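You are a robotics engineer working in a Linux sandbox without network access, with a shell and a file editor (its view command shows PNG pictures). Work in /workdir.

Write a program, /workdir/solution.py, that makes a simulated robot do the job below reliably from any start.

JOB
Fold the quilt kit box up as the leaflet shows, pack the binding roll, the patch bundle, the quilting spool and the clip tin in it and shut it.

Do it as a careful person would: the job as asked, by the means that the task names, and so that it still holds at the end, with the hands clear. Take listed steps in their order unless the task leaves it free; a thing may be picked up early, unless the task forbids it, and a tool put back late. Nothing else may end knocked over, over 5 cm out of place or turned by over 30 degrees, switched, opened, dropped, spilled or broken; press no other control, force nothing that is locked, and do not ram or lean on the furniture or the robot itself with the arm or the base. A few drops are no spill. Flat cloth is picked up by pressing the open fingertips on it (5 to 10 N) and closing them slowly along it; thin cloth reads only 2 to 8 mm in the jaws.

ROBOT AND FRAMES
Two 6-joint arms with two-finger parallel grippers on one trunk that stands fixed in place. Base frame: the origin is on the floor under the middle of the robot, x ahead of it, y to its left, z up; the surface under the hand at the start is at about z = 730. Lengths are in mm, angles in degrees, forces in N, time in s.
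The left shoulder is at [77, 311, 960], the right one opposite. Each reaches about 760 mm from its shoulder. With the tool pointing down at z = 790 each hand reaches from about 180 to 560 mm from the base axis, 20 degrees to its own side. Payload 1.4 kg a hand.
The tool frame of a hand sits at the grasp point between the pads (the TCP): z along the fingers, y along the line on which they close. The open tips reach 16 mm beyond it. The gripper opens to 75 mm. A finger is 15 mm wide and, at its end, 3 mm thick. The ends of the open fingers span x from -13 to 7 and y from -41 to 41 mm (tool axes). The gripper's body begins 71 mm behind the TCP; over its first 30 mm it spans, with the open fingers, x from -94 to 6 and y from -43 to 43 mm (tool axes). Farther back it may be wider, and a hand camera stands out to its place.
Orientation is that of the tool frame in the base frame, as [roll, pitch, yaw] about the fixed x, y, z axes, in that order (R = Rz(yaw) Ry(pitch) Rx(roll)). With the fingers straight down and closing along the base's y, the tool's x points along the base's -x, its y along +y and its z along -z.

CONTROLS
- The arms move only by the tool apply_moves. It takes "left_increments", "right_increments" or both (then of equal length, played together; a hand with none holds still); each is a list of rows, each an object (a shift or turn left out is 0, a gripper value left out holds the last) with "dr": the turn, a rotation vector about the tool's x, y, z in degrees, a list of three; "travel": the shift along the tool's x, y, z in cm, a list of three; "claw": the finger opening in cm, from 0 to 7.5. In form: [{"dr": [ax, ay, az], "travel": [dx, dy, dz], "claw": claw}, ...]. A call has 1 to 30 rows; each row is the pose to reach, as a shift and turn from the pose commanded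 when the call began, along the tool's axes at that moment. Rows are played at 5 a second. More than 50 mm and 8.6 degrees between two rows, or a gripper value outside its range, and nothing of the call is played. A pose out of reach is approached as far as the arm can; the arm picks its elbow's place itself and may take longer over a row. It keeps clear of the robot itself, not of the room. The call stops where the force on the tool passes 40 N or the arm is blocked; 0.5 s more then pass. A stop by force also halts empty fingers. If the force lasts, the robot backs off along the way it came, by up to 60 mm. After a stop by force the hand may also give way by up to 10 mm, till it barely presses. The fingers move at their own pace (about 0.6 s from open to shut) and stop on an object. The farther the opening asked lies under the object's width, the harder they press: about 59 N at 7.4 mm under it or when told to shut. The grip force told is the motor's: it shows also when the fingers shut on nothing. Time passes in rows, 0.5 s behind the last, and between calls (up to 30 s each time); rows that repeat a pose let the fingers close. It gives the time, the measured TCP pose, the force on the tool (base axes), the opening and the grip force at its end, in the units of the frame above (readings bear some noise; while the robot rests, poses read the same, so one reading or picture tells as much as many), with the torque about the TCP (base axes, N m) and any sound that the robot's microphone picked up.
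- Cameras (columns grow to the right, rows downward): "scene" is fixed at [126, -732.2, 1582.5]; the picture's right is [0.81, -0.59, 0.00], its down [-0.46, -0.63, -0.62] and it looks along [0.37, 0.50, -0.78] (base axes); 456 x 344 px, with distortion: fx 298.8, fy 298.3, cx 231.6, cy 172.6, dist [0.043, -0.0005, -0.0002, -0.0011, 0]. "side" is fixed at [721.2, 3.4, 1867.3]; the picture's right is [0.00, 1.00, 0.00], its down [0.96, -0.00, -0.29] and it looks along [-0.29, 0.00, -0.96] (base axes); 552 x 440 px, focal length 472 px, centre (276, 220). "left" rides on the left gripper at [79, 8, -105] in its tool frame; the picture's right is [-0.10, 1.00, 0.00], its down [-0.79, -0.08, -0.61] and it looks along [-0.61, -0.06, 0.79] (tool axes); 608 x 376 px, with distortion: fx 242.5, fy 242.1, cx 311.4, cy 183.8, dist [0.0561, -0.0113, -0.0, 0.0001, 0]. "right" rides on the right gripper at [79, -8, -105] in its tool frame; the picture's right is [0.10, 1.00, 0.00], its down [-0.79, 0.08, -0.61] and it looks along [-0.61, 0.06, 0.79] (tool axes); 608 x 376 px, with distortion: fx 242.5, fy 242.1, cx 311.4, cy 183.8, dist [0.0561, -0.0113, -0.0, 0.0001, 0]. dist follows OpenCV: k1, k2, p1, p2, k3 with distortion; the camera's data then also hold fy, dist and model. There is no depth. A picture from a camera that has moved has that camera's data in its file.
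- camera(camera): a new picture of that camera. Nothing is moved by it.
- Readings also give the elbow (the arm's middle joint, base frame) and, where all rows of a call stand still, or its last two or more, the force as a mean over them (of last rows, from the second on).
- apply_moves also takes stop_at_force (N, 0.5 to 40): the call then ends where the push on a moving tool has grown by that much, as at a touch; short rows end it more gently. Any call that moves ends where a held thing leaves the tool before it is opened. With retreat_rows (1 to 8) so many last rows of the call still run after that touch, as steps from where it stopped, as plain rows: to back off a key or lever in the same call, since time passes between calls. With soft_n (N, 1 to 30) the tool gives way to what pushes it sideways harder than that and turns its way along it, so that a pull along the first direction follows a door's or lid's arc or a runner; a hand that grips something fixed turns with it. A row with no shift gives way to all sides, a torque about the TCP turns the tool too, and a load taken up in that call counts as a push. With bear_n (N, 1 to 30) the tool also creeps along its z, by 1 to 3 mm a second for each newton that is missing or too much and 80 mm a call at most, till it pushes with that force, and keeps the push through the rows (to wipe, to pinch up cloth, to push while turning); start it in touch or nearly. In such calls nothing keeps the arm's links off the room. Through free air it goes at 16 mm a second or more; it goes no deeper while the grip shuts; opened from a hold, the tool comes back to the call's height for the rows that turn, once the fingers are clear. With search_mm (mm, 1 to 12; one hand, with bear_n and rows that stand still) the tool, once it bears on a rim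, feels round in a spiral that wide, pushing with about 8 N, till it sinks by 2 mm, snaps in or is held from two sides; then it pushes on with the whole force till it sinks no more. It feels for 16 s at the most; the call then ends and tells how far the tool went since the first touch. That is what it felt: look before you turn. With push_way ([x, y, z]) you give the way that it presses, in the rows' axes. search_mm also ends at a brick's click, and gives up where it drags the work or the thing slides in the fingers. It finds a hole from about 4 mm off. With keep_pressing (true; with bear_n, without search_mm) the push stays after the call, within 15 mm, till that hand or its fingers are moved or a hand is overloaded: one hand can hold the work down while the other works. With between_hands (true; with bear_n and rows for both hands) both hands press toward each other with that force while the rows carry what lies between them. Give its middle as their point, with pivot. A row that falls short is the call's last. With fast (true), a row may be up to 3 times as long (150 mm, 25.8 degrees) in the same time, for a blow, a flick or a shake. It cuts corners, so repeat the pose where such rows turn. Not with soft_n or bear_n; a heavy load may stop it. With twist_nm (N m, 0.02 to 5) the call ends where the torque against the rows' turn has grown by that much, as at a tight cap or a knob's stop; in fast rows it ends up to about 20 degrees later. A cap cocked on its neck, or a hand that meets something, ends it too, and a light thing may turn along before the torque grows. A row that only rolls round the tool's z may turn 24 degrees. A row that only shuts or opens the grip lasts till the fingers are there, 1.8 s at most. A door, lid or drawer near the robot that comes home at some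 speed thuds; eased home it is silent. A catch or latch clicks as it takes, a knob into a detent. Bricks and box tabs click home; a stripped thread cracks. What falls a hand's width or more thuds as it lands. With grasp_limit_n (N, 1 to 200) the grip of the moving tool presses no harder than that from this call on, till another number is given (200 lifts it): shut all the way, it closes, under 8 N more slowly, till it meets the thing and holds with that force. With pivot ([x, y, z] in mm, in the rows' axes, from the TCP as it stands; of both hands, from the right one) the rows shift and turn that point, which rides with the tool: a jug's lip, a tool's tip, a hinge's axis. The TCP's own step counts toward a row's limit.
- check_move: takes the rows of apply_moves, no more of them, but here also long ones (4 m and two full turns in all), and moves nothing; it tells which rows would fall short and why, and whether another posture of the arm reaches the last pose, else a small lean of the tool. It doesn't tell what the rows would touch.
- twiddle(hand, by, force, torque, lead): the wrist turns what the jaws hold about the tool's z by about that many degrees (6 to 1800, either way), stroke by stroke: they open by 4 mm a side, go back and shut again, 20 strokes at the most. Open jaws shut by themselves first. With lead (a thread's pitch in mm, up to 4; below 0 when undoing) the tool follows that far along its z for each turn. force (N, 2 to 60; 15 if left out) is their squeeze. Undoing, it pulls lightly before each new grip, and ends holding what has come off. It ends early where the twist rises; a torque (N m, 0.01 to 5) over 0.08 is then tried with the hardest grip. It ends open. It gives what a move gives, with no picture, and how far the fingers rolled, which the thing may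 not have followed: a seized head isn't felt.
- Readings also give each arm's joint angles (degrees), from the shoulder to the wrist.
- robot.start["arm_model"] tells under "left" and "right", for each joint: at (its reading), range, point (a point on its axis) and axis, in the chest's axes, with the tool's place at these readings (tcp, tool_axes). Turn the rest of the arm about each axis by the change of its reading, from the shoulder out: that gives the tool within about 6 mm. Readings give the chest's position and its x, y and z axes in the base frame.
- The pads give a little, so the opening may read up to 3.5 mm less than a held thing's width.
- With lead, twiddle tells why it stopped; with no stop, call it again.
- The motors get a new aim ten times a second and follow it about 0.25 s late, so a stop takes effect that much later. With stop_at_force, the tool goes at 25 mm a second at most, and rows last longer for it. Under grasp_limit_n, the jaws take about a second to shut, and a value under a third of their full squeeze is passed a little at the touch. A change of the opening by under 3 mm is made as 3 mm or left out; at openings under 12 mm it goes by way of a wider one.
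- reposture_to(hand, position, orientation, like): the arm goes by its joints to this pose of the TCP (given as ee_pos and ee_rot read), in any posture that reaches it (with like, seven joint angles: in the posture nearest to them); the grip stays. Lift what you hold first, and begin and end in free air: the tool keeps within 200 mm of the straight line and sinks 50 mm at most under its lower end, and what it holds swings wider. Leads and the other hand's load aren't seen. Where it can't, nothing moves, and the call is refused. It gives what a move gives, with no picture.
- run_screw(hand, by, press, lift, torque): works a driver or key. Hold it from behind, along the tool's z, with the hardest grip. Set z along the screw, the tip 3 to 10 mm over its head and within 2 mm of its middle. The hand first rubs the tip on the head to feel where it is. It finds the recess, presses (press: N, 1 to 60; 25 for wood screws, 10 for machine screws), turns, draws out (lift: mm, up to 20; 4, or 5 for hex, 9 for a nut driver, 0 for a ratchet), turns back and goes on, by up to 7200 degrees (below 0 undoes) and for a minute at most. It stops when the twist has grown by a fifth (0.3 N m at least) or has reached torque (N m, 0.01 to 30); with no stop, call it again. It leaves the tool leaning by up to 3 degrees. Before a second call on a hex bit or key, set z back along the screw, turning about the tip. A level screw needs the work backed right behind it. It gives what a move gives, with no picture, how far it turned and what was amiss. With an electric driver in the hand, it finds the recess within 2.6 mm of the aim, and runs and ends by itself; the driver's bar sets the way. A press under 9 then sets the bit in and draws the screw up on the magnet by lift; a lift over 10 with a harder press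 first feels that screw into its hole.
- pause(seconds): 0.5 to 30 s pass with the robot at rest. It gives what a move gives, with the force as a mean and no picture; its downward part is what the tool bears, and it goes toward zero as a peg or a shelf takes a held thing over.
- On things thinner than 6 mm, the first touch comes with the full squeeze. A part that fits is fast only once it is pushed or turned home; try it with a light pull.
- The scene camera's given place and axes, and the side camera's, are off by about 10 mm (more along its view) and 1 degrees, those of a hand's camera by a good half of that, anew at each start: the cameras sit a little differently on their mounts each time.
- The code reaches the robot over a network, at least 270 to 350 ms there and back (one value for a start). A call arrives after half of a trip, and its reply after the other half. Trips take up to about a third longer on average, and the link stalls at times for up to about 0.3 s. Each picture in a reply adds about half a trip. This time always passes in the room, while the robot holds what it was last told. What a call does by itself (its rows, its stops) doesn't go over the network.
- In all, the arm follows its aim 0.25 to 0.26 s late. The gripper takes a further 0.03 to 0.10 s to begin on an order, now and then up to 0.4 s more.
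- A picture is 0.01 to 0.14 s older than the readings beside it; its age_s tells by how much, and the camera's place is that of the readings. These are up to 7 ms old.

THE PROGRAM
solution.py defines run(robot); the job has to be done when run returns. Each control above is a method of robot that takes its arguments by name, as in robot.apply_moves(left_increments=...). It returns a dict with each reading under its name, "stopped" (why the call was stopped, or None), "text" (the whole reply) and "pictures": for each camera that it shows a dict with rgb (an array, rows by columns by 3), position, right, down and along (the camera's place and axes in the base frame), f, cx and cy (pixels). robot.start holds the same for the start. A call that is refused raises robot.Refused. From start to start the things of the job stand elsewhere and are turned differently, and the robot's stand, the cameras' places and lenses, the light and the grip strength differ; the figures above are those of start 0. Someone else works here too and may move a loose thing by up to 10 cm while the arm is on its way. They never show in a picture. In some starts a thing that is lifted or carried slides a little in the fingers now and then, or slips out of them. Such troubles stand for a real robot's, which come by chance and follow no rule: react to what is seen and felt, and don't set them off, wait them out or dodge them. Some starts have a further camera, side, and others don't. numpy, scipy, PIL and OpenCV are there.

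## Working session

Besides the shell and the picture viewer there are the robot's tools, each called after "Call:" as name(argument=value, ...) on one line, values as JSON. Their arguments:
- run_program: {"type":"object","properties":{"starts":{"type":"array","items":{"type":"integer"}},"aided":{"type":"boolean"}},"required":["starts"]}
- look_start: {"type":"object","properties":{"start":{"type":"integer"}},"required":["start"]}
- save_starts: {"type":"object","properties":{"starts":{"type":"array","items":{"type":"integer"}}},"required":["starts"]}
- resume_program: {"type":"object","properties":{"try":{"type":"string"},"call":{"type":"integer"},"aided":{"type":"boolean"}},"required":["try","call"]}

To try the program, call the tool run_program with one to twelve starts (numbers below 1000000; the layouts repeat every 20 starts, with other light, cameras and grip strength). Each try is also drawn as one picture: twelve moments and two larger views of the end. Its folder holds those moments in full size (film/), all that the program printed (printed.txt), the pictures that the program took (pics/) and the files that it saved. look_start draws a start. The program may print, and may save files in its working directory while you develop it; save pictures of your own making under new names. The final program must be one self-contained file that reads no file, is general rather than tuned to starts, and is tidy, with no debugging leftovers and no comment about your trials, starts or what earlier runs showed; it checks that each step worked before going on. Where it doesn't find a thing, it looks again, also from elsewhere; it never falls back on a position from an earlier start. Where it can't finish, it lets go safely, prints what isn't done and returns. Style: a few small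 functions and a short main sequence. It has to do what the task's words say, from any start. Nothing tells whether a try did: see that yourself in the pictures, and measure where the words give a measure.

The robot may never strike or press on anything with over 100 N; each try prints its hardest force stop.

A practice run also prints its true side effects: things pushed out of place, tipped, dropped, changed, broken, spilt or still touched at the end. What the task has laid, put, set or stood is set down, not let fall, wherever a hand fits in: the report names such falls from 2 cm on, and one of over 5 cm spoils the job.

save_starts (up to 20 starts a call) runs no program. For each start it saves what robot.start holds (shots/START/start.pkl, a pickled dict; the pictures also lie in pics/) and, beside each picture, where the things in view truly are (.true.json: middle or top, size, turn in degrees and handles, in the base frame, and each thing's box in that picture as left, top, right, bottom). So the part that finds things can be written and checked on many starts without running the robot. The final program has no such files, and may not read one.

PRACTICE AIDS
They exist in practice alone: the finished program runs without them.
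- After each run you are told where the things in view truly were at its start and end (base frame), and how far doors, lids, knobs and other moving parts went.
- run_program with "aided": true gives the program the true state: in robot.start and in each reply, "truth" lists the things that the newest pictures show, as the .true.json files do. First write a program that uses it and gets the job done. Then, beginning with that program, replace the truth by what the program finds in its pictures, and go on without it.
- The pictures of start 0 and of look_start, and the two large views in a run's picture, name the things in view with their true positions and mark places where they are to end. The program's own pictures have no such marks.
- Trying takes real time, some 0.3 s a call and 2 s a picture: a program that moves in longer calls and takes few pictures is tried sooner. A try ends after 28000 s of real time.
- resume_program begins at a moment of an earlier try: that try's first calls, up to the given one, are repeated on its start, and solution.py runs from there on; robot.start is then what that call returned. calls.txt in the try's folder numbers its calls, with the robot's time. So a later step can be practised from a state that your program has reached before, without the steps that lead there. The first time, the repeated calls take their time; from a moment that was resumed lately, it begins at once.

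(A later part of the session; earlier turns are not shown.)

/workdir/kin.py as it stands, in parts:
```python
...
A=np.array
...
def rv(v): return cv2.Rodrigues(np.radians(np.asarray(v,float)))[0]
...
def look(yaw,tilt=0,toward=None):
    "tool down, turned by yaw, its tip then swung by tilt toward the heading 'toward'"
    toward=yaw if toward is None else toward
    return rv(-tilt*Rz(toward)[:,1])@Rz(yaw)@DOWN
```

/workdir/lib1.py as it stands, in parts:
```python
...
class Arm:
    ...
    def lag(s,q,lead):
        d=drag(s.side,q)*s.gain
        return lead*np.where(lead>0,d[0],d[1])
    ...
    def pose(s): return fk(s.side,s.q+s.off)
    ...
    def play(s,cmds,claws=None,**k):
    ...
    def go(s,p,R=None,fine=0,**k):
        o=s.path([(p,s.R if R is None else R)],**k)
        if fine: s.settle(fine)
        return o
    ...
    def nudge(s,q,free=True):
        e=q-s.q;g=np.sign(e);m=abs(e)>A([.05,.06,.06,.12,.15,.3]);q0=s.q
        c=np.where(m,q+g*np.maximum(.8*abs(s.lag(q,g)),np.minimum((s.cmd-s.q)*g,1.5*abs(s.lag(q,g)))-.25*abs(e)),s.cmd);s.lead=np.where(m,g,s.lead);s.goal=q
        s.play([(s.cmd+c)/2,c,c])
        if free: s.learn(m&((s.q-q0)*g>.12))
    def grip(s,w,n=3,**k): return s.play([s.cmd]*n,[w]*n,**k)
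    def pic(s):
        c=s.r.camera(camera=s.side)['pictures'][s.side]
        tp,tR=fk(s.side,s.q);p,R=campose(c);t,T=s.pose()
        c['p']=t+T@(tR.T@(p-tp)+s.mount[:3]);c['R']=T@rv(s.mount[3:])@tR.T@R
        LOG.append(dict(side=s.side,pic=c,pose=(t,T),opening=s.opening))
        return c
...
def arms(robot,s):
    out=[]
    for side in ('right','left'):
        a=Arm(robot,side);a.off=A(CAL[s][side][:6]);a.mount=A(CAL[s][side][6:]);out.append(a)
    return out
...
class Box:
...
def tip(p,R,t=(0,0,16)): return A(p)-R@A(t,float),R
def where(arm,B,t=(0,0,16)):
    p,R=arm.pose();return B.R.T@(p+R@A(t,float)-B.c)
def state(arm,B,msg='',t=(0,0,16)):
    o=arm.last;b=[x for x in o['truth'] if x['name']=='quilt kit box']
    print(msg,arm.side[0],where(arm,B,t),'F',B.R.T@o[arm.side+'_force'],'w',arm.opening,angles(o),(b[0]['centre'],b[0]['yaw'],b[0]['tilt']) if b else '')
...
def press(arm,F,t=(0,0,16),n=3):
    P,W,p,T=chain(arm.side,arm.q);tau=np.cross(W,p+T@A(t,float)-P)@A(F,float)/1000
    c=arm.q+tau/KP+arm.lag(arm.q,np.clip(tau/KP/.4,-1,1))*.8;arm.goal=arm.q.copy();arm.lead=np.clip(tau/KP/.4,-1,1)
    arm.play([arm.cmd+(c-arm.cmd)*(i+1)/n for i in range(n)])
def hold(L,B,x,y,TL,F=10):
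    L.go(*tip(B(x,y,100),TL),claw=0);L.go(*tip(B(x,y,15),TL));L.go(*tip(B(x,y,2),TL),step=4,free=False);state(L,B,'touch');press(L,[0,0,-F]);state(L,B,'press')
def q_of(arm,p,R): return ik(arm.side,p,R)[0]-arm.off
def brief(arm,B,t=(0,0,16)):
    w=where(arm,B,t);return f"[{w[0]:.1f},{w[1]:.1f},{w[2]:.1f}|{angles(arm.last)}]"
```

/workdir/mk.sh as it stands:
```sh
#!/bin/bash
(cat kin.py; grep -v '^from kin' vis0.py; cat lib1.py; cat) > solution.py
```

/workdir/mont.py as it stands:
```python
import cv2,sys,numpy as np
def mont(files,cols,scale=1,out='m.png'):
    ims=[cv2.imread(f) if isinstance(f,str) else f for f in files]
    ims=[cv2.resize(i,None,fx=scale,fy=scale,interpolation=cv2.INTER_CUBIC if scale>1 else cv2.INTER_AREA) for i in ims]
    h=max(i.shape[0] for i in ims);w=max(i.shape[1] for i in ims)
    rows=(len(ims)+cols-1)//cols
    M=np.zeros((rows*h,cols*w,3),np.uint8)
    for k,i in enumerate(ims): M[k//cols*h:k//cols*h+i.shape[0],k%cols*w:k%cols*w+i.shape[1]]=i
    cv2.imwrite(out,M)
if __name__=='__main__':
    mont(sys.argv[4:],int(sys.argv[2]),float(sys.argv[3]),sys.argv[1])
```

Call:
run_program(starts=[16], aided=true)

```text
start 16: the program ran to its end; ended at 121 s after 81 calls; force stops 0; side effects: kit box is still touched; picture: runs/011_start16/film.png
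truly, at the start (base frame, mm): quilt kit box middle [431.0, -170.0, 731.0], turned 176.0 degrees; binding roll middle [299.0, 189.0, 753.0], turned -90.0 degrees; quilt kit box inside top [431.0, -172.0, 733.0], turned 176.0 degrees; patch bundle middle [423.0, 125.0, 749.0], turned -86.0 degrees; quilting spool middle [326.0, 117.0, 755.0], turned -90.0 degrees; clip tin middle [401.0, 195.0, 747.0], turned -93.0 degrees; quilt kit box right front ear middle [321.0, -52.0, 731.0], turned to -0.0 degrees (shut 90.0, open 0.0); quilt kit box right side middle [313.0, -161.0, 731.0], turned to 0.0 degrees (shut 90.0, open 0.0); parts board middle [361.0, 157.0, 734.0], turned -90.0 degrees; quilt kit box front wall middle [439.0, -61.0, 731.0], turned to -0.0 degrees (shut 90.0, open 0.0); quilt kit box right back ear middle [305.0, -270.0, 731.0], turned to 0.0 degrees (shut 90.0, open 0.0); quilt kit box wall top middle [441.0, -33.0, 731.0], turned to -0.0 degrees (shut 90.0, open 0.0); quilt kit box inner wall middle [444.0, -5.0, 731.0], turned to -0.0 degrees (shut 90.0, open 0.0); quilt kit box back wall middle [423.0, -279.0, 731.0], turned to -0.0 degrees (shut 90.0, open 0.0); quilt kit box right lid wing middle [307.0, -378.0, 731.0], turned to 0.0 degrees (shut 90.0, open 0.0); quilt kit box left front ear middle [558.0, -69.0, 731.0], turned to -0.0 degrees (shut 90.0, open 0.0)
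truly, at the end (base frame, mm): quilt kit box middle [434.0, -173.0, 731.0], turned 176.0 degrees; binding roll middle [299.0, 189.0, 753.0], turned -90.0 degrees; quilt kit box inside top [434.0, -174.0, 733.0], turned 176.0 degrees; patch bundle middle [423.0, 125.0, 749.0], turned -86.0 degrees; quilting spool middle [326.0, 117.0, 755.0], turned -90.0 degrees; clip tin middle [401.0, 195.0, 747.0], turned -93.0 degrees; quilt kit box front wall middle [441.0, -64.0, 732.0], turned to 0.0 degrees (shut 90.0, open 0.0); quilt kit box right side middle [316.0, -165.0, 732.0], turned to 0.1 degrees (shut 90.0, open 0.0); quilt kit box wall top middle [443.0, -35.0, 732.0], turned to -0.0 degrees (shut 90.0, open 0.0); quilt kit box right back ear middle [309.0, -273.0, 732.0], turned to 0.0 degrees (shut 90.0, open 0.0); quilt kit box left front ear middle [560.0, -71.0, 732.0], turned to 0.0 degrees (shut 90.0, open 0.0); quilt kit box inner wall middle [445.0, -8.0, 732.0], turned to -0.0 degrees (shut 90.0, open 0.0); quilt kit box left side middle [552.0, -181.0, 732.0], turned to 0.0 degrees (shut 90.0, open 0.0); quilt kit box right front ear middle [323.0, -55.0, 732.0], turned to 0.0 degrees (shut 90.0, open 0.0); quilt kit box back wall middle [427.0, -282.0, 732.0], turned to 0.0 degrees (shut 90.0, open 0.0); quilt kit box right lid wing middle [311.0, -381.0, 732.0], turned to 0.0 degrees (shut 90.0, open 0.0)
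truly, parts that move: quilt kit box right front ear turns from 90 (shut) to 0 (open) degrees: -0 at the start, -0 to -0 on the way, 0 at the end; quilt kit box right side turns from 90 (shut) to 0 (open) degrees: 0 at the start, 0 to 0.2 on the way, 0.1 at the end; quilt kit box front wall turns from 90 (shut) to 0 (open) degrees: -0 at the start, -0 to -0 on the way, 0 at the end; quilt kit box right back ear turns from 90 (shut) to 0 (open) degrees: 0 at the start, 0 to 0 on the way, 0 at the end; quilt kit box wall top turns from 90 (shut) to 0 (open) degrees: -0 at the start, -0 to -0 on the way, -0 at the end; quilt kit box inner wall turns from 90 (shut) to 0 (open) degrees: -0 at the start, -0 to -0 on the way, -0 at the end; quilt kit box back wall turns from 90 (shut) to 0 (open) degrees: -0 at the start, -0 to -0 on the way, 0 at the end; quilt kit box right lid wing turns from 90 (shut) to 0 (open) degrees: 0 at the start, 0 to 0 on the way, 0 at the end
touch l [32.3 47.8  7.5] F [ 1.4 -1.4  3.4] w 0.0  ([431.0, -170.0, 731.0], 176.0, 0)
press l [31.1 51.6  0.6] F [-4.   3.  20.9] w 0.0  ([431.0, -170.0, 731.0], 176.0, 0)
0 6 [-151.4,-39.8,2.2|][-150.1,-39.8,1.2|][-146.6,-39.6,0.8|][-146.5,-39.8,0.8|][-145.7,-40.2,1.0|][-145.1,-40.6,0.9|]
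 r [-145.1  -40.6    0.9] F [-6.2 -1.6  1.9] w 0.0  ([432.0, -171.0, 731.0], 176.0, 0)
   [-144.0,-41.8,1.8|][-143.8,-41.9,2.5|][-141.9,-42.1,5.8|][-140.0,-41.6,8.6|][-140.8,-42.2,13.5|]
15 6 [-151.1,-40.0,1.9|][-150.1,-40.6,0.7|][-148.0,-39.6,1.2|][-147.7,-39.8,0.7|][-145.0,-41.1,1.6|][-145.0,-42.2,0.7|]
 r [-145.   -42.2    0.7] F [-7.3 -2.2  3.5] w 0.0  ([433.0, -172.0, 731.0], 176.0, 0)
   [-144.4,-41.9,1.3|][-144.4,-42.4,2.5|][-141.1,-39.8,5.9|][-140.1,-39.8,8.9|][-140.3,-40.2,13.0|]
22 6 [-151.5,-39.9,1.6|][-151.2,-40.7,1.0|][-150.9,-40.8,1.0|][-150.4,-40.8,1.0|][-150.3,-40.9,0.9|][-150.1,-41.3,0.9|]
 r [-150.1  -41.3    0.9] F [-10.5  -0.3  14.1] w 0.0  ([433.0, -172.0, 731.0], 176.0, 0)
   [-150.1,-41.1,1.1|][-145.6,-40.3,2.6|][-144.9,-39.5,2.9|][-142.2,-36.7,7.0|][-142.6,-37.7,11.3|]
15 12 [-151.6,-39.8,1.8|][-151.2,-40.5,0.7|][-151.0,-40.6,0.7|][-150.9,-41.0,0.7|][-148.6,-41.1,1.0|][-148.3,-41.6,0.4|]
 r [-148.3  -41.6    0.4] F [-9.2 -0.3  8.8] w 0.0  ([434.0, -172.0, 731.0], 176.0, 0)
   [-144.0,-41.7,1.7|][-144.0,-41.6,1.8|][-144.0,-41.6,2.2|][-139.2,-38.8,7.0|][-137.5,-37.6,12.2|]
```

```bash
cd /workdir; d=$(ls -d runs/* | tail -1); python3 - $(ls $d/pics/*right.png | tail -4) <<'E'
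import sys,cv2
from mont import mont
mont([cv2.imread(f)[100:240,220:420] for f in sys.argv[1:]],4,2.2)
E
```

```text
(no output)
```

View /workdir/m.png

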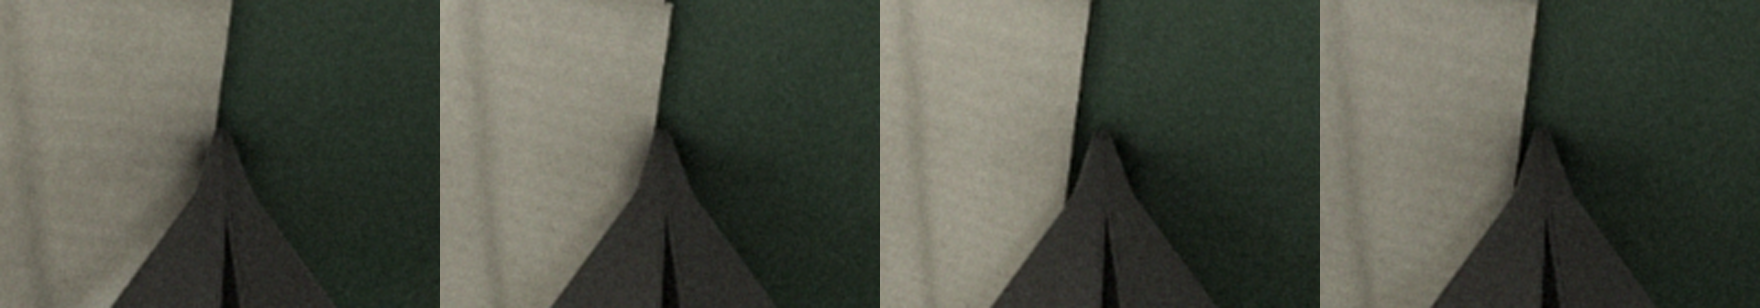

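```bash
cd /workdir; ./mk.sh <<'E'
def main(robot):
    R,L=arms(robot,16);B=Box(robot.start['truth'])
    R.go(*tip(B(-160,-40,80),look(B.yaw+90,15,B.yaw)),claw=75)
    TL=look(-52,42)
    hold(L,B,60,0,TL,12);B=Box(L.last['truth'])
    t=(0,37.5,16)
    print(look(B.yaw+90)[:,1])
    for tilt,pre in [(18,12)]:
        TR=look(B.yaw+90,tilt,B.yaw)
        R.go(*tip(B(-154,-10,20),TR,t),step=10)
        R.go(*tip(B(-152,-10,8),TR,t),fine=1,step=10)
        R.go(*tip(B(-151,-10,3),TR,t),fine=.7,step=3);s=brief(R,B,t)
        for x in (-149,-147,-145,-143,-141): R.nudge(q_of(R,*tip(B(x,-10,2),TR,t)),False);s+=brief(R,B,t)
        R.go(*tip(B(-145+pre,-10,2),TR,t),step=3,free=False);s+=brief(R,B,t);print(tilt,pre,s);state(R,B,'',t)
        R.pic();s=''
        for z in (3,5,7,10,15):
            R.go(*tip(B(-145+pre,-10,z),TR,t),step=1,free=False);s+=brief(R,B,t)
        print('  ',s)
        R.go(*tip(B(-160,-10,30),TR,t));B=Box(R.last['truth'])
    # pinch
    TR=look(B.yaw+90,3,B.yaw);R.grip(66);t=(0,33,16)
    R.go(*tip(B(-150,-10,10),TR,t),fine=1,step=10)
    R.go(*tip(B(-150,-10,1),TR,t),step=3,free=False);state(R,B,'',t)
    press(R,[0,0,-8]);state(R,B,'',t);c=R.cmd-R.q
    for w in (62,58,54):
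        R.grip(w);state(R,B,w,(0,R.opening/2,16))
    R.pic()
    p,T=R.pose();a=p+T@[0,-R.opening/2,16];q0=R.q.copy()
    for ang in (2,4,6,9,12,15):
        Q=rv(B.R[:,1]*ang);q=q_of(R,a+Q@(p-a),Q@T);R.play([q+c+.5*R.lag(q,np.sign(q-q0))]*2);state(R,B,ang,(0,R.opening/2,16))
    R.pic()
    R.go(*tip(B(-160,-10,70),TR,t));state(R,B)
E
```

```text
(no output)
```

Call:
run_program(starts=[16], aided=true)

```text
start 16: the program ran to its end; ended at 80 s after 61 calls; force stops 0; side effects: kit box is still touched; picture: runs/012_start16/film.png
truly, at the start (base frame, mm): quilt kit box middle [431.0, -170.0, 731.0], turned 176.0 degrees; binding roll middle [299.0, 189.0, 753.0], turned -90.0 degrees; quilt kit box inside top [431.0, -172.0, 733.0], turned 176.0 degrees; patch bundle middle [423.0, 125.0, 749.0], turned -86.0 degrees; quilting spool middle [326.0, 117.0, 755.0], turned -90.0 degrees; clip tin middle [401.0, 195.0, 747.0], turned -93.0 degrees; quilt kit box right front ear middle [321.0, -52.0, 731.0], turned to -0.0 degrees (shut 90.0, open 0.0); quilt kit box right side middle [313.0, -161.0, 731.0], turned to 0.0 degrees (shut 90.0, open 0.0); parts board middle [361.0, 157.0, 734.0], turned -90.0 degrees; quilt kit box front wall middle [439.0, -61.0, 731.0], turned to -0.0 degrees (shut 90.0, open 0.0); quilt kit box right back ear middle [305.0, -270.0, 731.0], turned to 0.0 degrees (shut 90.0, open 0.0); quilt kit box wall top middle [441.0, -33.0, 731.0], turned to -0.0 degrees (shut 90.0, open 0.0); quilt kit box inner wall middle [444.0, -5.0, 731.0], turned to -0.0 degrees (shut 90.0, open 0.0); quilt kit box back wall middle [423.0, -279.0, 731.0], turned to -0.0 degrees (shut 90.0, open 0.0); quilt kit box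 right lid wing middle [307.0, -378.0, 731.0], turned to 0.0 degrees (shut 90.0, open 0.0); quilt kit box left front ear middle [558.0, -69.0, 731.0], turned to -0.0 degrees (shut 90.0, open 0.0)
truly, at the end (base frame, mm): quilt kit box middle [433.0, -172.0, 731.0], turned 176.0 degrees; binding roll middle [299.0, 189.0, 753.0], turned -90.0 degrees; quilt kit box inside top [433.0, -174.0, 733.0], turned 176.0 degrees; patch bundle middle [423.0, 125.0, 749.0], turned -86.0 degrees; quilting spool middle [326.0, 117.0, 755.0], turned -90.0 degrees; clip tin middle [401.0, 195.0, 747.0], turned -93.0 degrees; quilt kit box left side middle [552.0, -181.0, 731.0], turned to 0.0 degrees (shut 90.0, open 0.0); quilt kit box right side middle [315.0, -164.0, 732.0], turned to 0.0 degrees (shut 90.0, open 0.0); quilt kit box right back ear middle [307.0, -272.0, 731.0], turned to 0.0 degrees (shut 90.0, open 0.0); quilt kit box front wall middle [441.0, -63.0, 732.0], turned to 0.0 degrees (shut 90.0, open 0.0); quilt kit box left front ear middle [559.0, -71.0, 732.0], turned to 0.0 degrees (shut 90.0, open 0.0); quilt kit box back wall middle [426.0, -281.0, 731.0], turned to 0.0 degrees (shut 90.0, open 0.0); quilt kit box wall top middle [443.0, -35.0, 732.0], turned to -0.0 degrees (shut 90.0, open 0.0); quilt kit box left back ear middle [544.0, -289.0, 731.0], turned to 0.0 degrees (shut 90.0, open 0.0); quilt kit box right front ear middle [323.0, -54.0, 732.0], turned to -0.0 degrees (shut 90.0, open 0.0); quilt kit box inner wall middle [445.0, -7.0, 732.0], turned to -0.0 degrees (shut 90.0, open 0.0)
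truly, parts that move: quilt kit box right front ear turns from 90 (shut) to 0 (open) degrees: -0 at the start, -0 to -0 on the way, -0 at the end; quilt kit box right side turns from 90 (shut) to 0 (open) degrees: 0 at the start, 0 to 0 on the way, 0 at the end; quilt kit box front wall turns from 90 (shut) to 0 (open) degrees: -0 at the start, -0 to -0 on the way, 0 at the end; quilt kit box right back ear turns from 90 (shut) to 0 (open) degrees: 0 at the start, 0 to 0 on the way, 0 at the end; quilt kit box wall top turns from 90 (shut) to 0 (open) degrees: -0 at the start, -0 to -0 on the way, -0 at the end; quilt kit box inner wall turns from 90 (shut) to 0 (open) degrees: -0 at the start, -0 to -0 on the way, -0 at the end; quilt kit box back wall turns from 90 (shut) to 0 (open) degrees: -0 at the start, -0 to -0 on the way, 0 at the end; quilt kit box right lid wing turns from 90 (shut) to 0 (open) degrees: 0 at the start, 0 to 0 on the way, 0 at the end
 hand out of reach, approached as far as the arm can: row 2 (row 2: the arm would meet the other arm; short by 3.0 mm and 0.0 degrees)']
STOP None
22 right ['right hand out of reach, approached as far as the arm can: row 1 (row 1: the arm would meet the other arm; short by 5.0 mm and 0.0 degrees)']
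STOP None
   [-150.9,-11.7,4.0|][-148.5,-12.3,4.2|][-148.5,-12.3,4.2|][-148.5,-12.3,4.2|][-148.5,-12.2,4.2|]
25 right ['right hand out of reach, approached as far as the arm can: row 3 (row 3: the arm would meet the other arm; short by 8.0 mm and 4.0 degrees)']
STOP None
26 right ['right hand out of reach, approached as far as the arm can: row 3 (row 3: the arm would meet the other arm; short by 3.0 mm and 1.0 degrees)']
STOP None
 r [-158.5  -13.5   16.2] F [0.3 0.4 0.2] w 65.9  ([433.0, -172.0, 731.0], 176.0, 0)
 r [-175.1  -18.3    6.5] F [0.2 1.1 2.8] w 65.9  ([433.0, -172.0, 731.0], 176.0, 0)
62 r [-173.8  -17.4    6.5] F [-0.6  0.9  2. ] w 62.0  ([433.0, -172.0, 731.0], 176.0, 0)
58 r [-171.8  -17.3    6.6] F [0.4 0.  2.2] w 58.1  ([433.0, -172.0, 731.0], 176.0, 0)
54 r [-169.6  -17.4    6.8] F [-0.8  1.2  2.2] w 53.8  ([433.0, -172.0, 731.0], 176.0, 0)
2 r [-180.1  -22.7    4.3] F [-4.5 -2.6  2.3] w 53.8  ([433.0, -172.0, 731.0], 176.0, 0)
4 r [-179.5  -21.9    6. ] F [-4.9 -2.3  2. ] w 53.8  ([433.0, -172.0, 731.0], 176.0, 0)
6 r [-179.9  -22.5    6.2] F [-5.1 -2.4  2.4] w 53.8  ([433.0, -172.0, 731.0], 176.0, 0)
35 right ['right hand out of reach, approached as far as the arm can: row 1 (row 1: the arm would meet the other arm; short by 2.0 mm and 3.0 degrees)']
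STOP None
9 r [-179.6  -22.1    6.3] F [-0.4 -0.1  0.4] w 53.8  ([433.0, -172.0, 731.0], 176.0, 0)
36 right ['right hand out of reach, approached as far as the arm can: row 1 (row 1: the arm would meet the other arm; short by 2.0 mm and 3.0 degrees)']
STOP None
12 r [-181.6  -24.     7.6] F [-1.1 -1.3  0.5] w 53.8  ([433.0, -172.0, 731.0], 176.0, 0)
37 right ['right hand out of reach, approached as far as the arm can: row 1 (row 1: the arm would meet the other arm; short by 3.0 mm and 5.0 degrees)']
STOP None
15 r [-182.2  -24.4    7.9] F [-0.5 -0.1  0. ] w 53.8  ([433.0, -172.0, 731.0], 176.0, 0)
39 right ['right hand out of reach, approached as far as the arm can: row 3 (row 3: the arm would meet the other arm; short by 21.0 mm and 1.0 degrees)', 'the right forearm leant on something, up to 7 N']
STOP None
 r [-153.3  -27.9   46.5] F [-0.6 -0.  -0.2] w 53.8  ([433.0, -172.0, 731.0], 176.0, 0)
```

```bash
cd /workdir
./mk.sh <<'E'
def main(robot):
    R,L=arms(robot,16);B=Box(robot.start['truth'])
    L.go([250,400,950])
    TR=look(B.yaw+90,3,B.yaw);t=(0,33,16)
    R.go(*tip(B(-150,-10,60),TR,t),claw=66)
    R.go(*tip(B(-150,-10,10),TR,t),fine=1,step=10)
    R.go(*tip(B(-150,-10,1),TR,t),step=3,free=False);state(R,B,'',t)
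    press(R,[0,0,-8]);state(R,B,'',t);c=R.cmd-R.q
    for w in (62,58,54):
        R.grip(w);state(R,B,w,(0,R.opening/2,16));print(R.last['right_gripper_force'],where(R,B,(0,-R.opening/2,16)))
    R.pic()
    p,T=R.pose();a=p+T@[0,-R.opening/2,16];q0=R.q.copy()
    for ang in (2,4,6,9,12,15):
        Q=rv(B.R[:,1]*ang);q=q_of(R,a+Q@(p-a),Q@T);R.play([q+c+.5*R.lag(q,np.sign(q-q0))]*2,[54-ang*.3]*2);state(R,B,ang,(0,R.opening/2,16));print(where(R,B,(0,-R.opening/2,16)))
    R.pic()
    R.go(*tip(B(-160,-10,70),TR,t));state(R,B)
E
```

```text
(no output)
```

Call:
run_program(starts=[16], aided=true)

```text
start 16: the program ran to its end; ended at 33 s after 22 calls; force stops 0; side effects: none; picture: runs/013_start16/film.png
truly, at the start (base frame, mm): quilt kit box middle [431.0, -170.0, 731.0], turned 176.0 degrees; binding roll middle [299.0, 189.0, 753.0], turned -90.0 degrees; quilt kit box inside top [431.0, -172.0, 733.0], turned 176.0 degrees; patch bundle middle [423.0, 125.0, 749.0], turned -86.0 degrees; quilting spool middle [326.0, 117.0, 755.0], turned -90.0 degrees; clip tin middle [401.0, 195.0, 747.0], turned -93.0 degrees; quilt kit box right front ear middle [321.0, -52.0, 731.0], turned to -0.0 degrees (shut 90.0, open 0.0); quilt kit box right side middle [313.0, -161.0, 731.0], turned to 0.0 degrees (shut 90.0, open 0.0); parts board middle [361.0, 157.0, 734.0], turned -90.0 degrees; quilt kit box front wall middle [439.0, -61.0, 731.0], turned to -0.0 degrees (shut 90.0, open 0.0); quilt kit box right back ear middle [305.0, -270.0, 731.0], turned to 0.0 degrees (shut 90.0, open 0.0); quilt kit box wall top middle [441.0, -33.0, 731.0], turned to -0.0 degrees (shut 90.0, open 0.0); quilt kit box inner wall middle [444.0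, -5.0, 731.0], turned to -0.0 degrees (shut 90.0, open 0.0); quilt kit box back wall middle [423.0, -279.0, 731.0], turned to -0.0 degrees (shut 90.0, open 0.0); quilt kit box right lid wing middle [307.0, -378.0, 731.0], turned to 0.0 degrees (shut 90.0, open 0.0); quilt kit box left front ear middle [558.0, -69.0, 731.0], turned to -0.0 degrees (shut 90.0, open 0.0)
truly, at the end (base frame, mm): quilt kit box middle [428.0, -170.0, 732.0], turned 176.0 degrees; binding roll middle [299.0, 189.0, 753.0], turned -90.0 degrees; quilt kit box inside top [428.0, -171.0, 733.0], turned 176.0 degrees; patch bundle middle [423.0, 125.0, 749.0], turned -86.0 degrees; quilting spool middle [326.0, 117.0, 755.0], turned -90.0 degrees; clip tin middle [401.0, 195.0, 747.0], turned -93.0 degrees; quilt kit box right side middle [310.0, -162.0, 732.0], turned to 0.3 degrees (shut 90.0, open 0.0); quilt kit box right back ear middle [303.0, -270.0, 732.0], turned to 0.0 degrees (shut 90.0, open 0.0); quilt kit box right front ear middle [317.0, -52.0, 732.0], turned to 0.0 degrees (shut 90.0, open 0.0); quilt kit box back wall middle [421.0, -279.0, 731.0], turned to 0.0 degrees (shut 90.0, open 0.0); quilt kit box front wall middle [435.0, -61.0, 732.0], turned to -0.0 degrees (shut 90.0, open 0.0); quilt kit box wall top middle [437.0, -32.0, 731.0], turned to 0.0 degrees (shut 90.0, open 0.0); quilt kit box right lid wing middle [306.0, -379.0, 732.0], turned to 0.0 degrees (shut 90.0, open 0.0); quilt kit box inner wall middle [439.0, -4.0, 731.0], turned to -0.0 degrees (shut 90.0, open 0.0); quilt kit box lid middle [414.0, -382.0, 731.0], turned to -0.0 degrees (shut 90.0, open 0.0); quilt kit box left side middle [547.0, -178.0, 731.0], turned to -0.0 degrees (shut 90.0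, open 0.0)
truly, parts that move: quilt kit box right front ear turns from 90 (shut) to 0 (open) degrees: -0 at the start, -0 to -0 on the way, 0 at the end; quilt kit box right side turns from 90 (shut) to 0 (open) degrees: 0 at the start, 0 to 6.9 on the way, 0.3 at the end; quilt kit box front wall turns from 90 (shut) to 0 (open) degrees: -0 at the start, -0 to -0 on the way, -0 at the end; quilt kit box right back ear turns from 90 (shut) to 0 (open) degrees: 0 at the start, 0 to 0 on the way, 0 at the end; quilt kit box wall top turns from 90 (shut) to 0 (open) degrees: -0 at the start, -0 to -0 on the way, 0 at the end; quilt kit box inner wall turns from 90 (shut) to 0 (open) degrees: -0 at the start, -0 to -0 on the way, -0 at the end; quilt kit box back wall turns from 90 (shut) to 0 (open) degrees: -0 at the start, -0 to -0 on the way, 0 at the end; quilt kit box right lid wing turns from 90 (shut) to 0 (open) degrees: 0 at the start, 0 to 0 on the way, 0 at the end
 r [-151.7  -10.3    1.4] F [-0.9 -0.7  3.2] w 65.9  ([431.0, -170.0, 731.0], 176.0, 0)
 r [-152.9  -10.2   -0.5] F [ 0.4  0.5 10.8] w 65.9  ([431.0, -170.0, 731.0], 176.0, 0)
62 r [-153.1   -9.5   -0.6] F [ 0.8  0.2 11.4] w 62.0  ([431.0, -170.0, 731.0], 176.0, 0)
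1.3 [-91.1  -9.6   1.6]
58 r [-149.7  -10.    -0.7] F [ 1.3  1.2 10.6] w 58.1  ([430.0, -170.0, 731.0], 176.0, 0)
0.3 [-91.7 -10.3   1.6]
54 r [-147.6   -9.6   -0.8] F [-0.2 -0.3 10.7] w 54.2  ([429.0, -170.0, 731.0], 176.0, 0)
1.2 [-93.4  -9.9   1.5]
2 r [-147.4  -10.9    0.1] F [-4.4 -1.8 13.7] w 54.2 rs=1 ([429.0, -170.0, 731.0], 176.0, 0)
[-93.3 -11.2   1.4]
4 r [-147.5  -11.1    2.2] F [-4.7  0.  11.6] w 54.2 rs=2 ([429.0, -170.0, 731.0], 176.0, 0)
[-93.3 -11.4   1.6]
6 r [-146.9  -11.1    4.1] F [-5.  -0.8 13. ] w 51.9 rs=4 ([430.0, -170.0, 731.0], 176.0, 0)
[-95.1 -11.4   1.6]
9 r [-147.1  -11.4    6.7] F [-3.9 -1.4 12.8] w 51.9 rs=7 ([430.0, -170.0, 731.0], 176.0, 0)
[-95.4 -11.6   1.5]
12 r [-146.4  -11.5    9.7] F [-3.1 -0.8 12. ] w 51.1  ([430.0, -170.0, 731.0], 176.0, 0)
[-95.9 -12.    1.8]
15 r [-146.1  -11.5   13. ] F [-3.4  0.2 12. ] w 51.1  ([430.0, -170.0, 731.0], 176.0, 0)
[-96.1 -12.2   2.1]
 r [-129.4   -7.7   69.8] F [ 0.1 -2.7 -4.8] w 51.1  ([428.0, -170.0, 732.0], 176.0, 0)
```

```bash
cd /workdir
./mk.sh <<'E'
def main(robot):
    R,L=arms(robot,16);B=Box(robot.start['truth'])
    L.go([250,400,950])
    for top in (25,55):
        TR=look(B.yaw+90,2.5,B.yaw);t=(0,37.5,16)
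        R.go(*tip(B(-148,-10,70),TR,t),claw=75)
        R.go(*tip(B(-148,-10,10),TR,t),fine=1,step=10)
        R.go(*tip(B(-148,-10,1),TR,t),step=3,free=False)
        press(R,[0,0,-7]);state(R,B,'',t);c=R.cmd-R.q
        R.grip(67);state(R,B,67,(0,R.opening/2,16))
        p,T=R.pose();a=p+T@[0,-R.opening/2,16];q0=R.q.copy();aa=16
        for th in range(5,top+1,5):
            aa=16-th*.1
            e=A([aa+50.5*np.cos(np.radians(th)),50.5*np.sin(np.radians(th))]);w=np.linalg.norm(e)
            Q=rv(B.R[:,1]*np.degrees(np.arctan2(e[1],e[0])));q=q_of(R,*tip(a-B.R[:,0]*th*.1,Q@T,(0,-w/2,16)));R.play([q+c+.5*R.lag(q,np.sign(q-q0))]*2,[w]*2)
            print(th,round(w,1),R.opening,R.last['right_gripper_force'],brief(R,B,(0,R.opening/2,16)),where(R,B,(0,-R.opening/2,16)),R.last['right_force'])
        R.pic()
        R.grip(75);state(R,B,'open')
        R.go(R.p+[0,0,60]-R.R[:,2]*20);state(R,B);R.last=robot.pause(seconds=5);state(R,B);B=Box(R.last['truth'])
E
```

```text
(no output)
```

Call:
run_program(starts=[16], aided=true)

```text
start 16: the program ran to its end; ended at 74 s after 43 calls; force stops 0; side effects: none; picture: runs/014_start16/film.png
truly, at the start (base frame, mm): quilt kit box middle [431.0, -170.0, 731.0], turned 176.0 degrees; binding roll middle [299.0, 189.0, 753.0], turned -90.0 degrees; quilt kit box inside top [431.0, -172.0, 733.0], turned 176.0 degrees; patch bundle middle [423.0, 125.0, 749.0], turned -86.0 degrees; quilting spool middle [326.0, 117.0, 755.0], turned -90.0 degrees; clip tin middle [401.0, 195.0, 747.0], turned -93.0 degrees; quilt kit box right front ear middle [321.0, -52.0, 731.0], turned to -0.0 degrees (shut 90.0, open 0.0); quilt kit box right side middle [313.0, -161.0, 731.0], turned to 0.0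 degrees (shut 90.0, open 0.0); parts board middle [361.0, 157.0, 734.0], turned -90.0 degrees; quilt kit box front wall middle [439.0, -61.0, 731.0], turned to -0.0 degrees (shut 90.0, open 0.0); quilt kit box right back ear middle [305.0, -270.0, 731.0], turned to 0.0 degrees (shut 90.0, open 0.0); quilt kit box wall top middle [441.0, -33.0, 731.0], turned to -0.0 degrees (shut 90.0, open 0.0); quilt kit box inner wall middle [444.0, -5.0, 731.0], turned to -0.0 degrees (shut 90.0, open 0.0); quilt kit box back wall middle [423.0, -279.0, 731.0], turned to -0.0 degrees (shut 90.0, open 0.0); quilt kit box right lid wing middle [307.0, -378.0, 731.0], turned to 0.0 degrees (shut 90.0, open 0.0); quilt kit box left front ear middle [558.0, -69.0, 731.0], turned to -0.0 degrees (shut 90.0, open 0.0)
truly, at the end (base frame, mm): quilt kit box middle [410.0, -170.0, 732.0], turned 177.0 degrees; binding roll middle [299.0, 189.0, 753.0], turned -90.0 degrees; quilt kit box inside top [410.0, -172.0, 733.0], turned 177.0 degrees; patch bundle middle [423.0, 125.0, 749.0], turned -86.0 degrees; quilting spool middle [326.0, 117.0, 755.0], turned -90.0 degrees; clip tin middle [401.0, 195.0, 747.0], turned -93.0 degrees; quilt kit box right side middle [291.0, -165.0, 732.0], turned to 1.3 degrees (shut 90.0, open 0.0); quilt kit box right back ear middle [286.0, -273.0, 732.0], turned to 0.0 degrees (shut 90.0, open 0.0); quilt kit box right front ear middle [296.0, -55.0, 732.0], turned to 0.0 degrees (shut 90.0, open 0.0); quilt kit box back wall middle [405.0, -279.0, 732.0], turned to 0.0 degrees (shut 90.0, open 0.0); quilt kit box front wall middle [415.0, -61.0, 732.0], turned to 0.0 degrees (shut 90.0, open 0.0); quilt kit box wall top middle [416.0, -33.0, 732.0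], turned to -0.0 degrees (shut 90.0, open 0.0); quilt kit box inner wall middle [417.0, -5.0, 732.0], turned to -0.0 degrees (shut 90.0, open 0.0); quilt kit box right lid wing middle [292.0, -382.0, 732.0], turned to 0.0 degrees (shut 90.0, open 0.0); quilt kit box left side middle [528.0, -176.0, 732.0], turned to 0.0 degrees (shut 90.0, open 0.0); quilt kit box lid middle [400.0, -383.0, 732.0], turned to -0.0 degrees (shut 90.0, open 0.0)
truly, parts that move: quilt kit box right front ear turns from 90 (shut) to 0 (open) degrees: -0 at the start, -0 to -0 on the way, 0 at the end; quilt kit box right side turns from 90 (shut) to 0 (open) degrees: 0 at the start, 0 to 2.1 on the way, 1.3 at the end; quilt kit box front wall turns from 90 (shut) to 0 (open) degrees: -0 at the start, -0 to -0 on the way, 0 at the end; quilt kit box right back ear turns from 90 (shut) to 0 (open) degrees: 0 at the start, 0 to 0 on the way, 0 at the end; quilt kit box wall top turns from 90 (shut) to 0 (open) degrees: -0 at the start, -0 to -0 on the way, -0 at the end; quilt kit box inner wall turns from 90 (shut) to 0 (open) degrees: -0 at the start, -0 to -0 on the way, -0 at the end; quilt kit box back wall turns from 90 (shut) to 0 (open) degrees: -0 at the start, -0 to -0 on the way, 0 at the end; quilt kit box right lid wing turns from 90 (shut) to 0 (open) degrees: 0 at the start, 0 to 0 on the way, 0 at the end
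 r [-149.8   -9.3   -0.5] F [-0.8 -0.4 10.1] w 74.9  ([431.0, -170.0, 731.0], 176.0, 0)
67 r [-147.    -9.1   -0.6] F [ 0.5  0.  10.6] w 67.1  ([431.0, -170.0, 731.0], 176.0, 0)
5 66.0 66.7 0.0 [-147.2,-10.0,2.9|] [-80.5 -10.4   1.7] [-4.5, 0.3, 10.5]
10 65.3 66.7 0.0 [-147.3,-10.2,7.9|] [-80.9 -11.    1.6] [-4.3, -0.9, 11.5]
15 64.6 63.6 0.1 [-144.8,-10.0,12.3|] [-82.1 -10.9   2. ] [-4.7, -0.3, 11.7]
20 63.8 63.6 0.0 [-144.1,-10.1,16.9|] [-82.2 -11.    2.1] [-3.8, -0.3, 11.8]
25 63.0 63.6 0.1 [-143.2,-10.0,21.4|] [-82.6 -11.2   2.1] [-2.9, -2.1, 10.7]
open r [-117.4  -10.5   14.3] F [-3.8 -0.4 11. ] w 74.5  ([430.0, -170.0, 731.0], 176.0, 0)
 r [-111.3   -6.6   83.5] F [-1.  -2.2 -4. ] w 74.9  ([429.0, -170.0, 732.0], 176.0, 0)
 r [-111.3   -6.6   83.5] F [-0.6 -1.5 -4. ] w 74.9  ([429.0, -170.0, 732.0], 176.0, 0)
 r [-149.7   -9.9   -0.6] F [ 0.3 -0.3 10.4] w 74.5  ([429.0, -170.0, 732.0], 176.0, 0)
67 r [-146.3  -10.    -0.6] F [-0.5  0.4 10.8] w 66.7  ([428.0, -170.0, 731.0], 176.0, 0)
5 66.0 66.7 0.6 [-146.7,-11.2,2.5|rs=2] [-80.  -11.9   1.3] [-5.5, -0.7, 10.4]
10 65.3 66.7 0.1 [-146.9,-11.7,7.3|rs=1] [-80.4 -12.4   1.6] [-5.1, -1.3, 11.7]
15 64.6 63.6 0.1 [-144.2,-11.8,11.8|rs=1] [-81.4 -12.5   1.8] [-4.6, -1.5, 10.6]
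20 63.8 63.6 0.1 [-143.5,-11.2,16.6|rs=1] [-81.5 -12.3   2.1] [-3.9, -0.7, 9.9]
25 63.0 63.6 0.0 [-142.4,-11.3,21.1|rs=1] [-81.6 -12.6   2.3] [-2.8, -0.9, 10.4]
30 62.1 63.6 0.0 [-140.8,-11.2,26.2|rs=1] [-81.7 -12.7   2.8] [-2.9, -1.5, 9.9]
35 61.2 60.5 0.1 [-137.8,-10.9,28.8|rs=1] [-83.3 -12.3   2.6] [-3.2, -1.8, 10.4]
40 60.2 60.5 0.0 [-135.7,-11.0,33.4|rs=1] [-83.5 -12.7   2.9] [-3.1, -0.5, 10.1]
45 59.2 60.1 0.0 [-134.4,-11.3,37.9|rs=1] [-85.2 -12.6   3.3] [-2.3, -2.3, 9.8]
50 58.2 56.9 0.1 [-135.3,-11.2,41.3|rs=1] [-92.4 -13.1   4.1] [-4.6, -1.2, 7.9]
55 57.2 56.9 0.0 [-136.3,-11.4,46.1|rs=1] [-97.5 -13.6   4.5] [-4.1, -0.9, 8.5]
open r [-122.4  -12.7   34. ] F [-0.2 -0.2  1.3] w 74.9 rs=1 ([413.0, -169.0, 731.0], 177.0, 0)
 r [-113.5   -5.9   81.4] F [-0.4 -1.5 -3.2] w 74.9 rs=1 ([410.0, -170.0, 732.0], 177.0, 0)
 r [-113.5   -5.9   81.4] F [ 0.4 -1.6 -3.4] w 74.9 rs=1 ([410.0, -170.0, 732.0], 177.0, 0)
```

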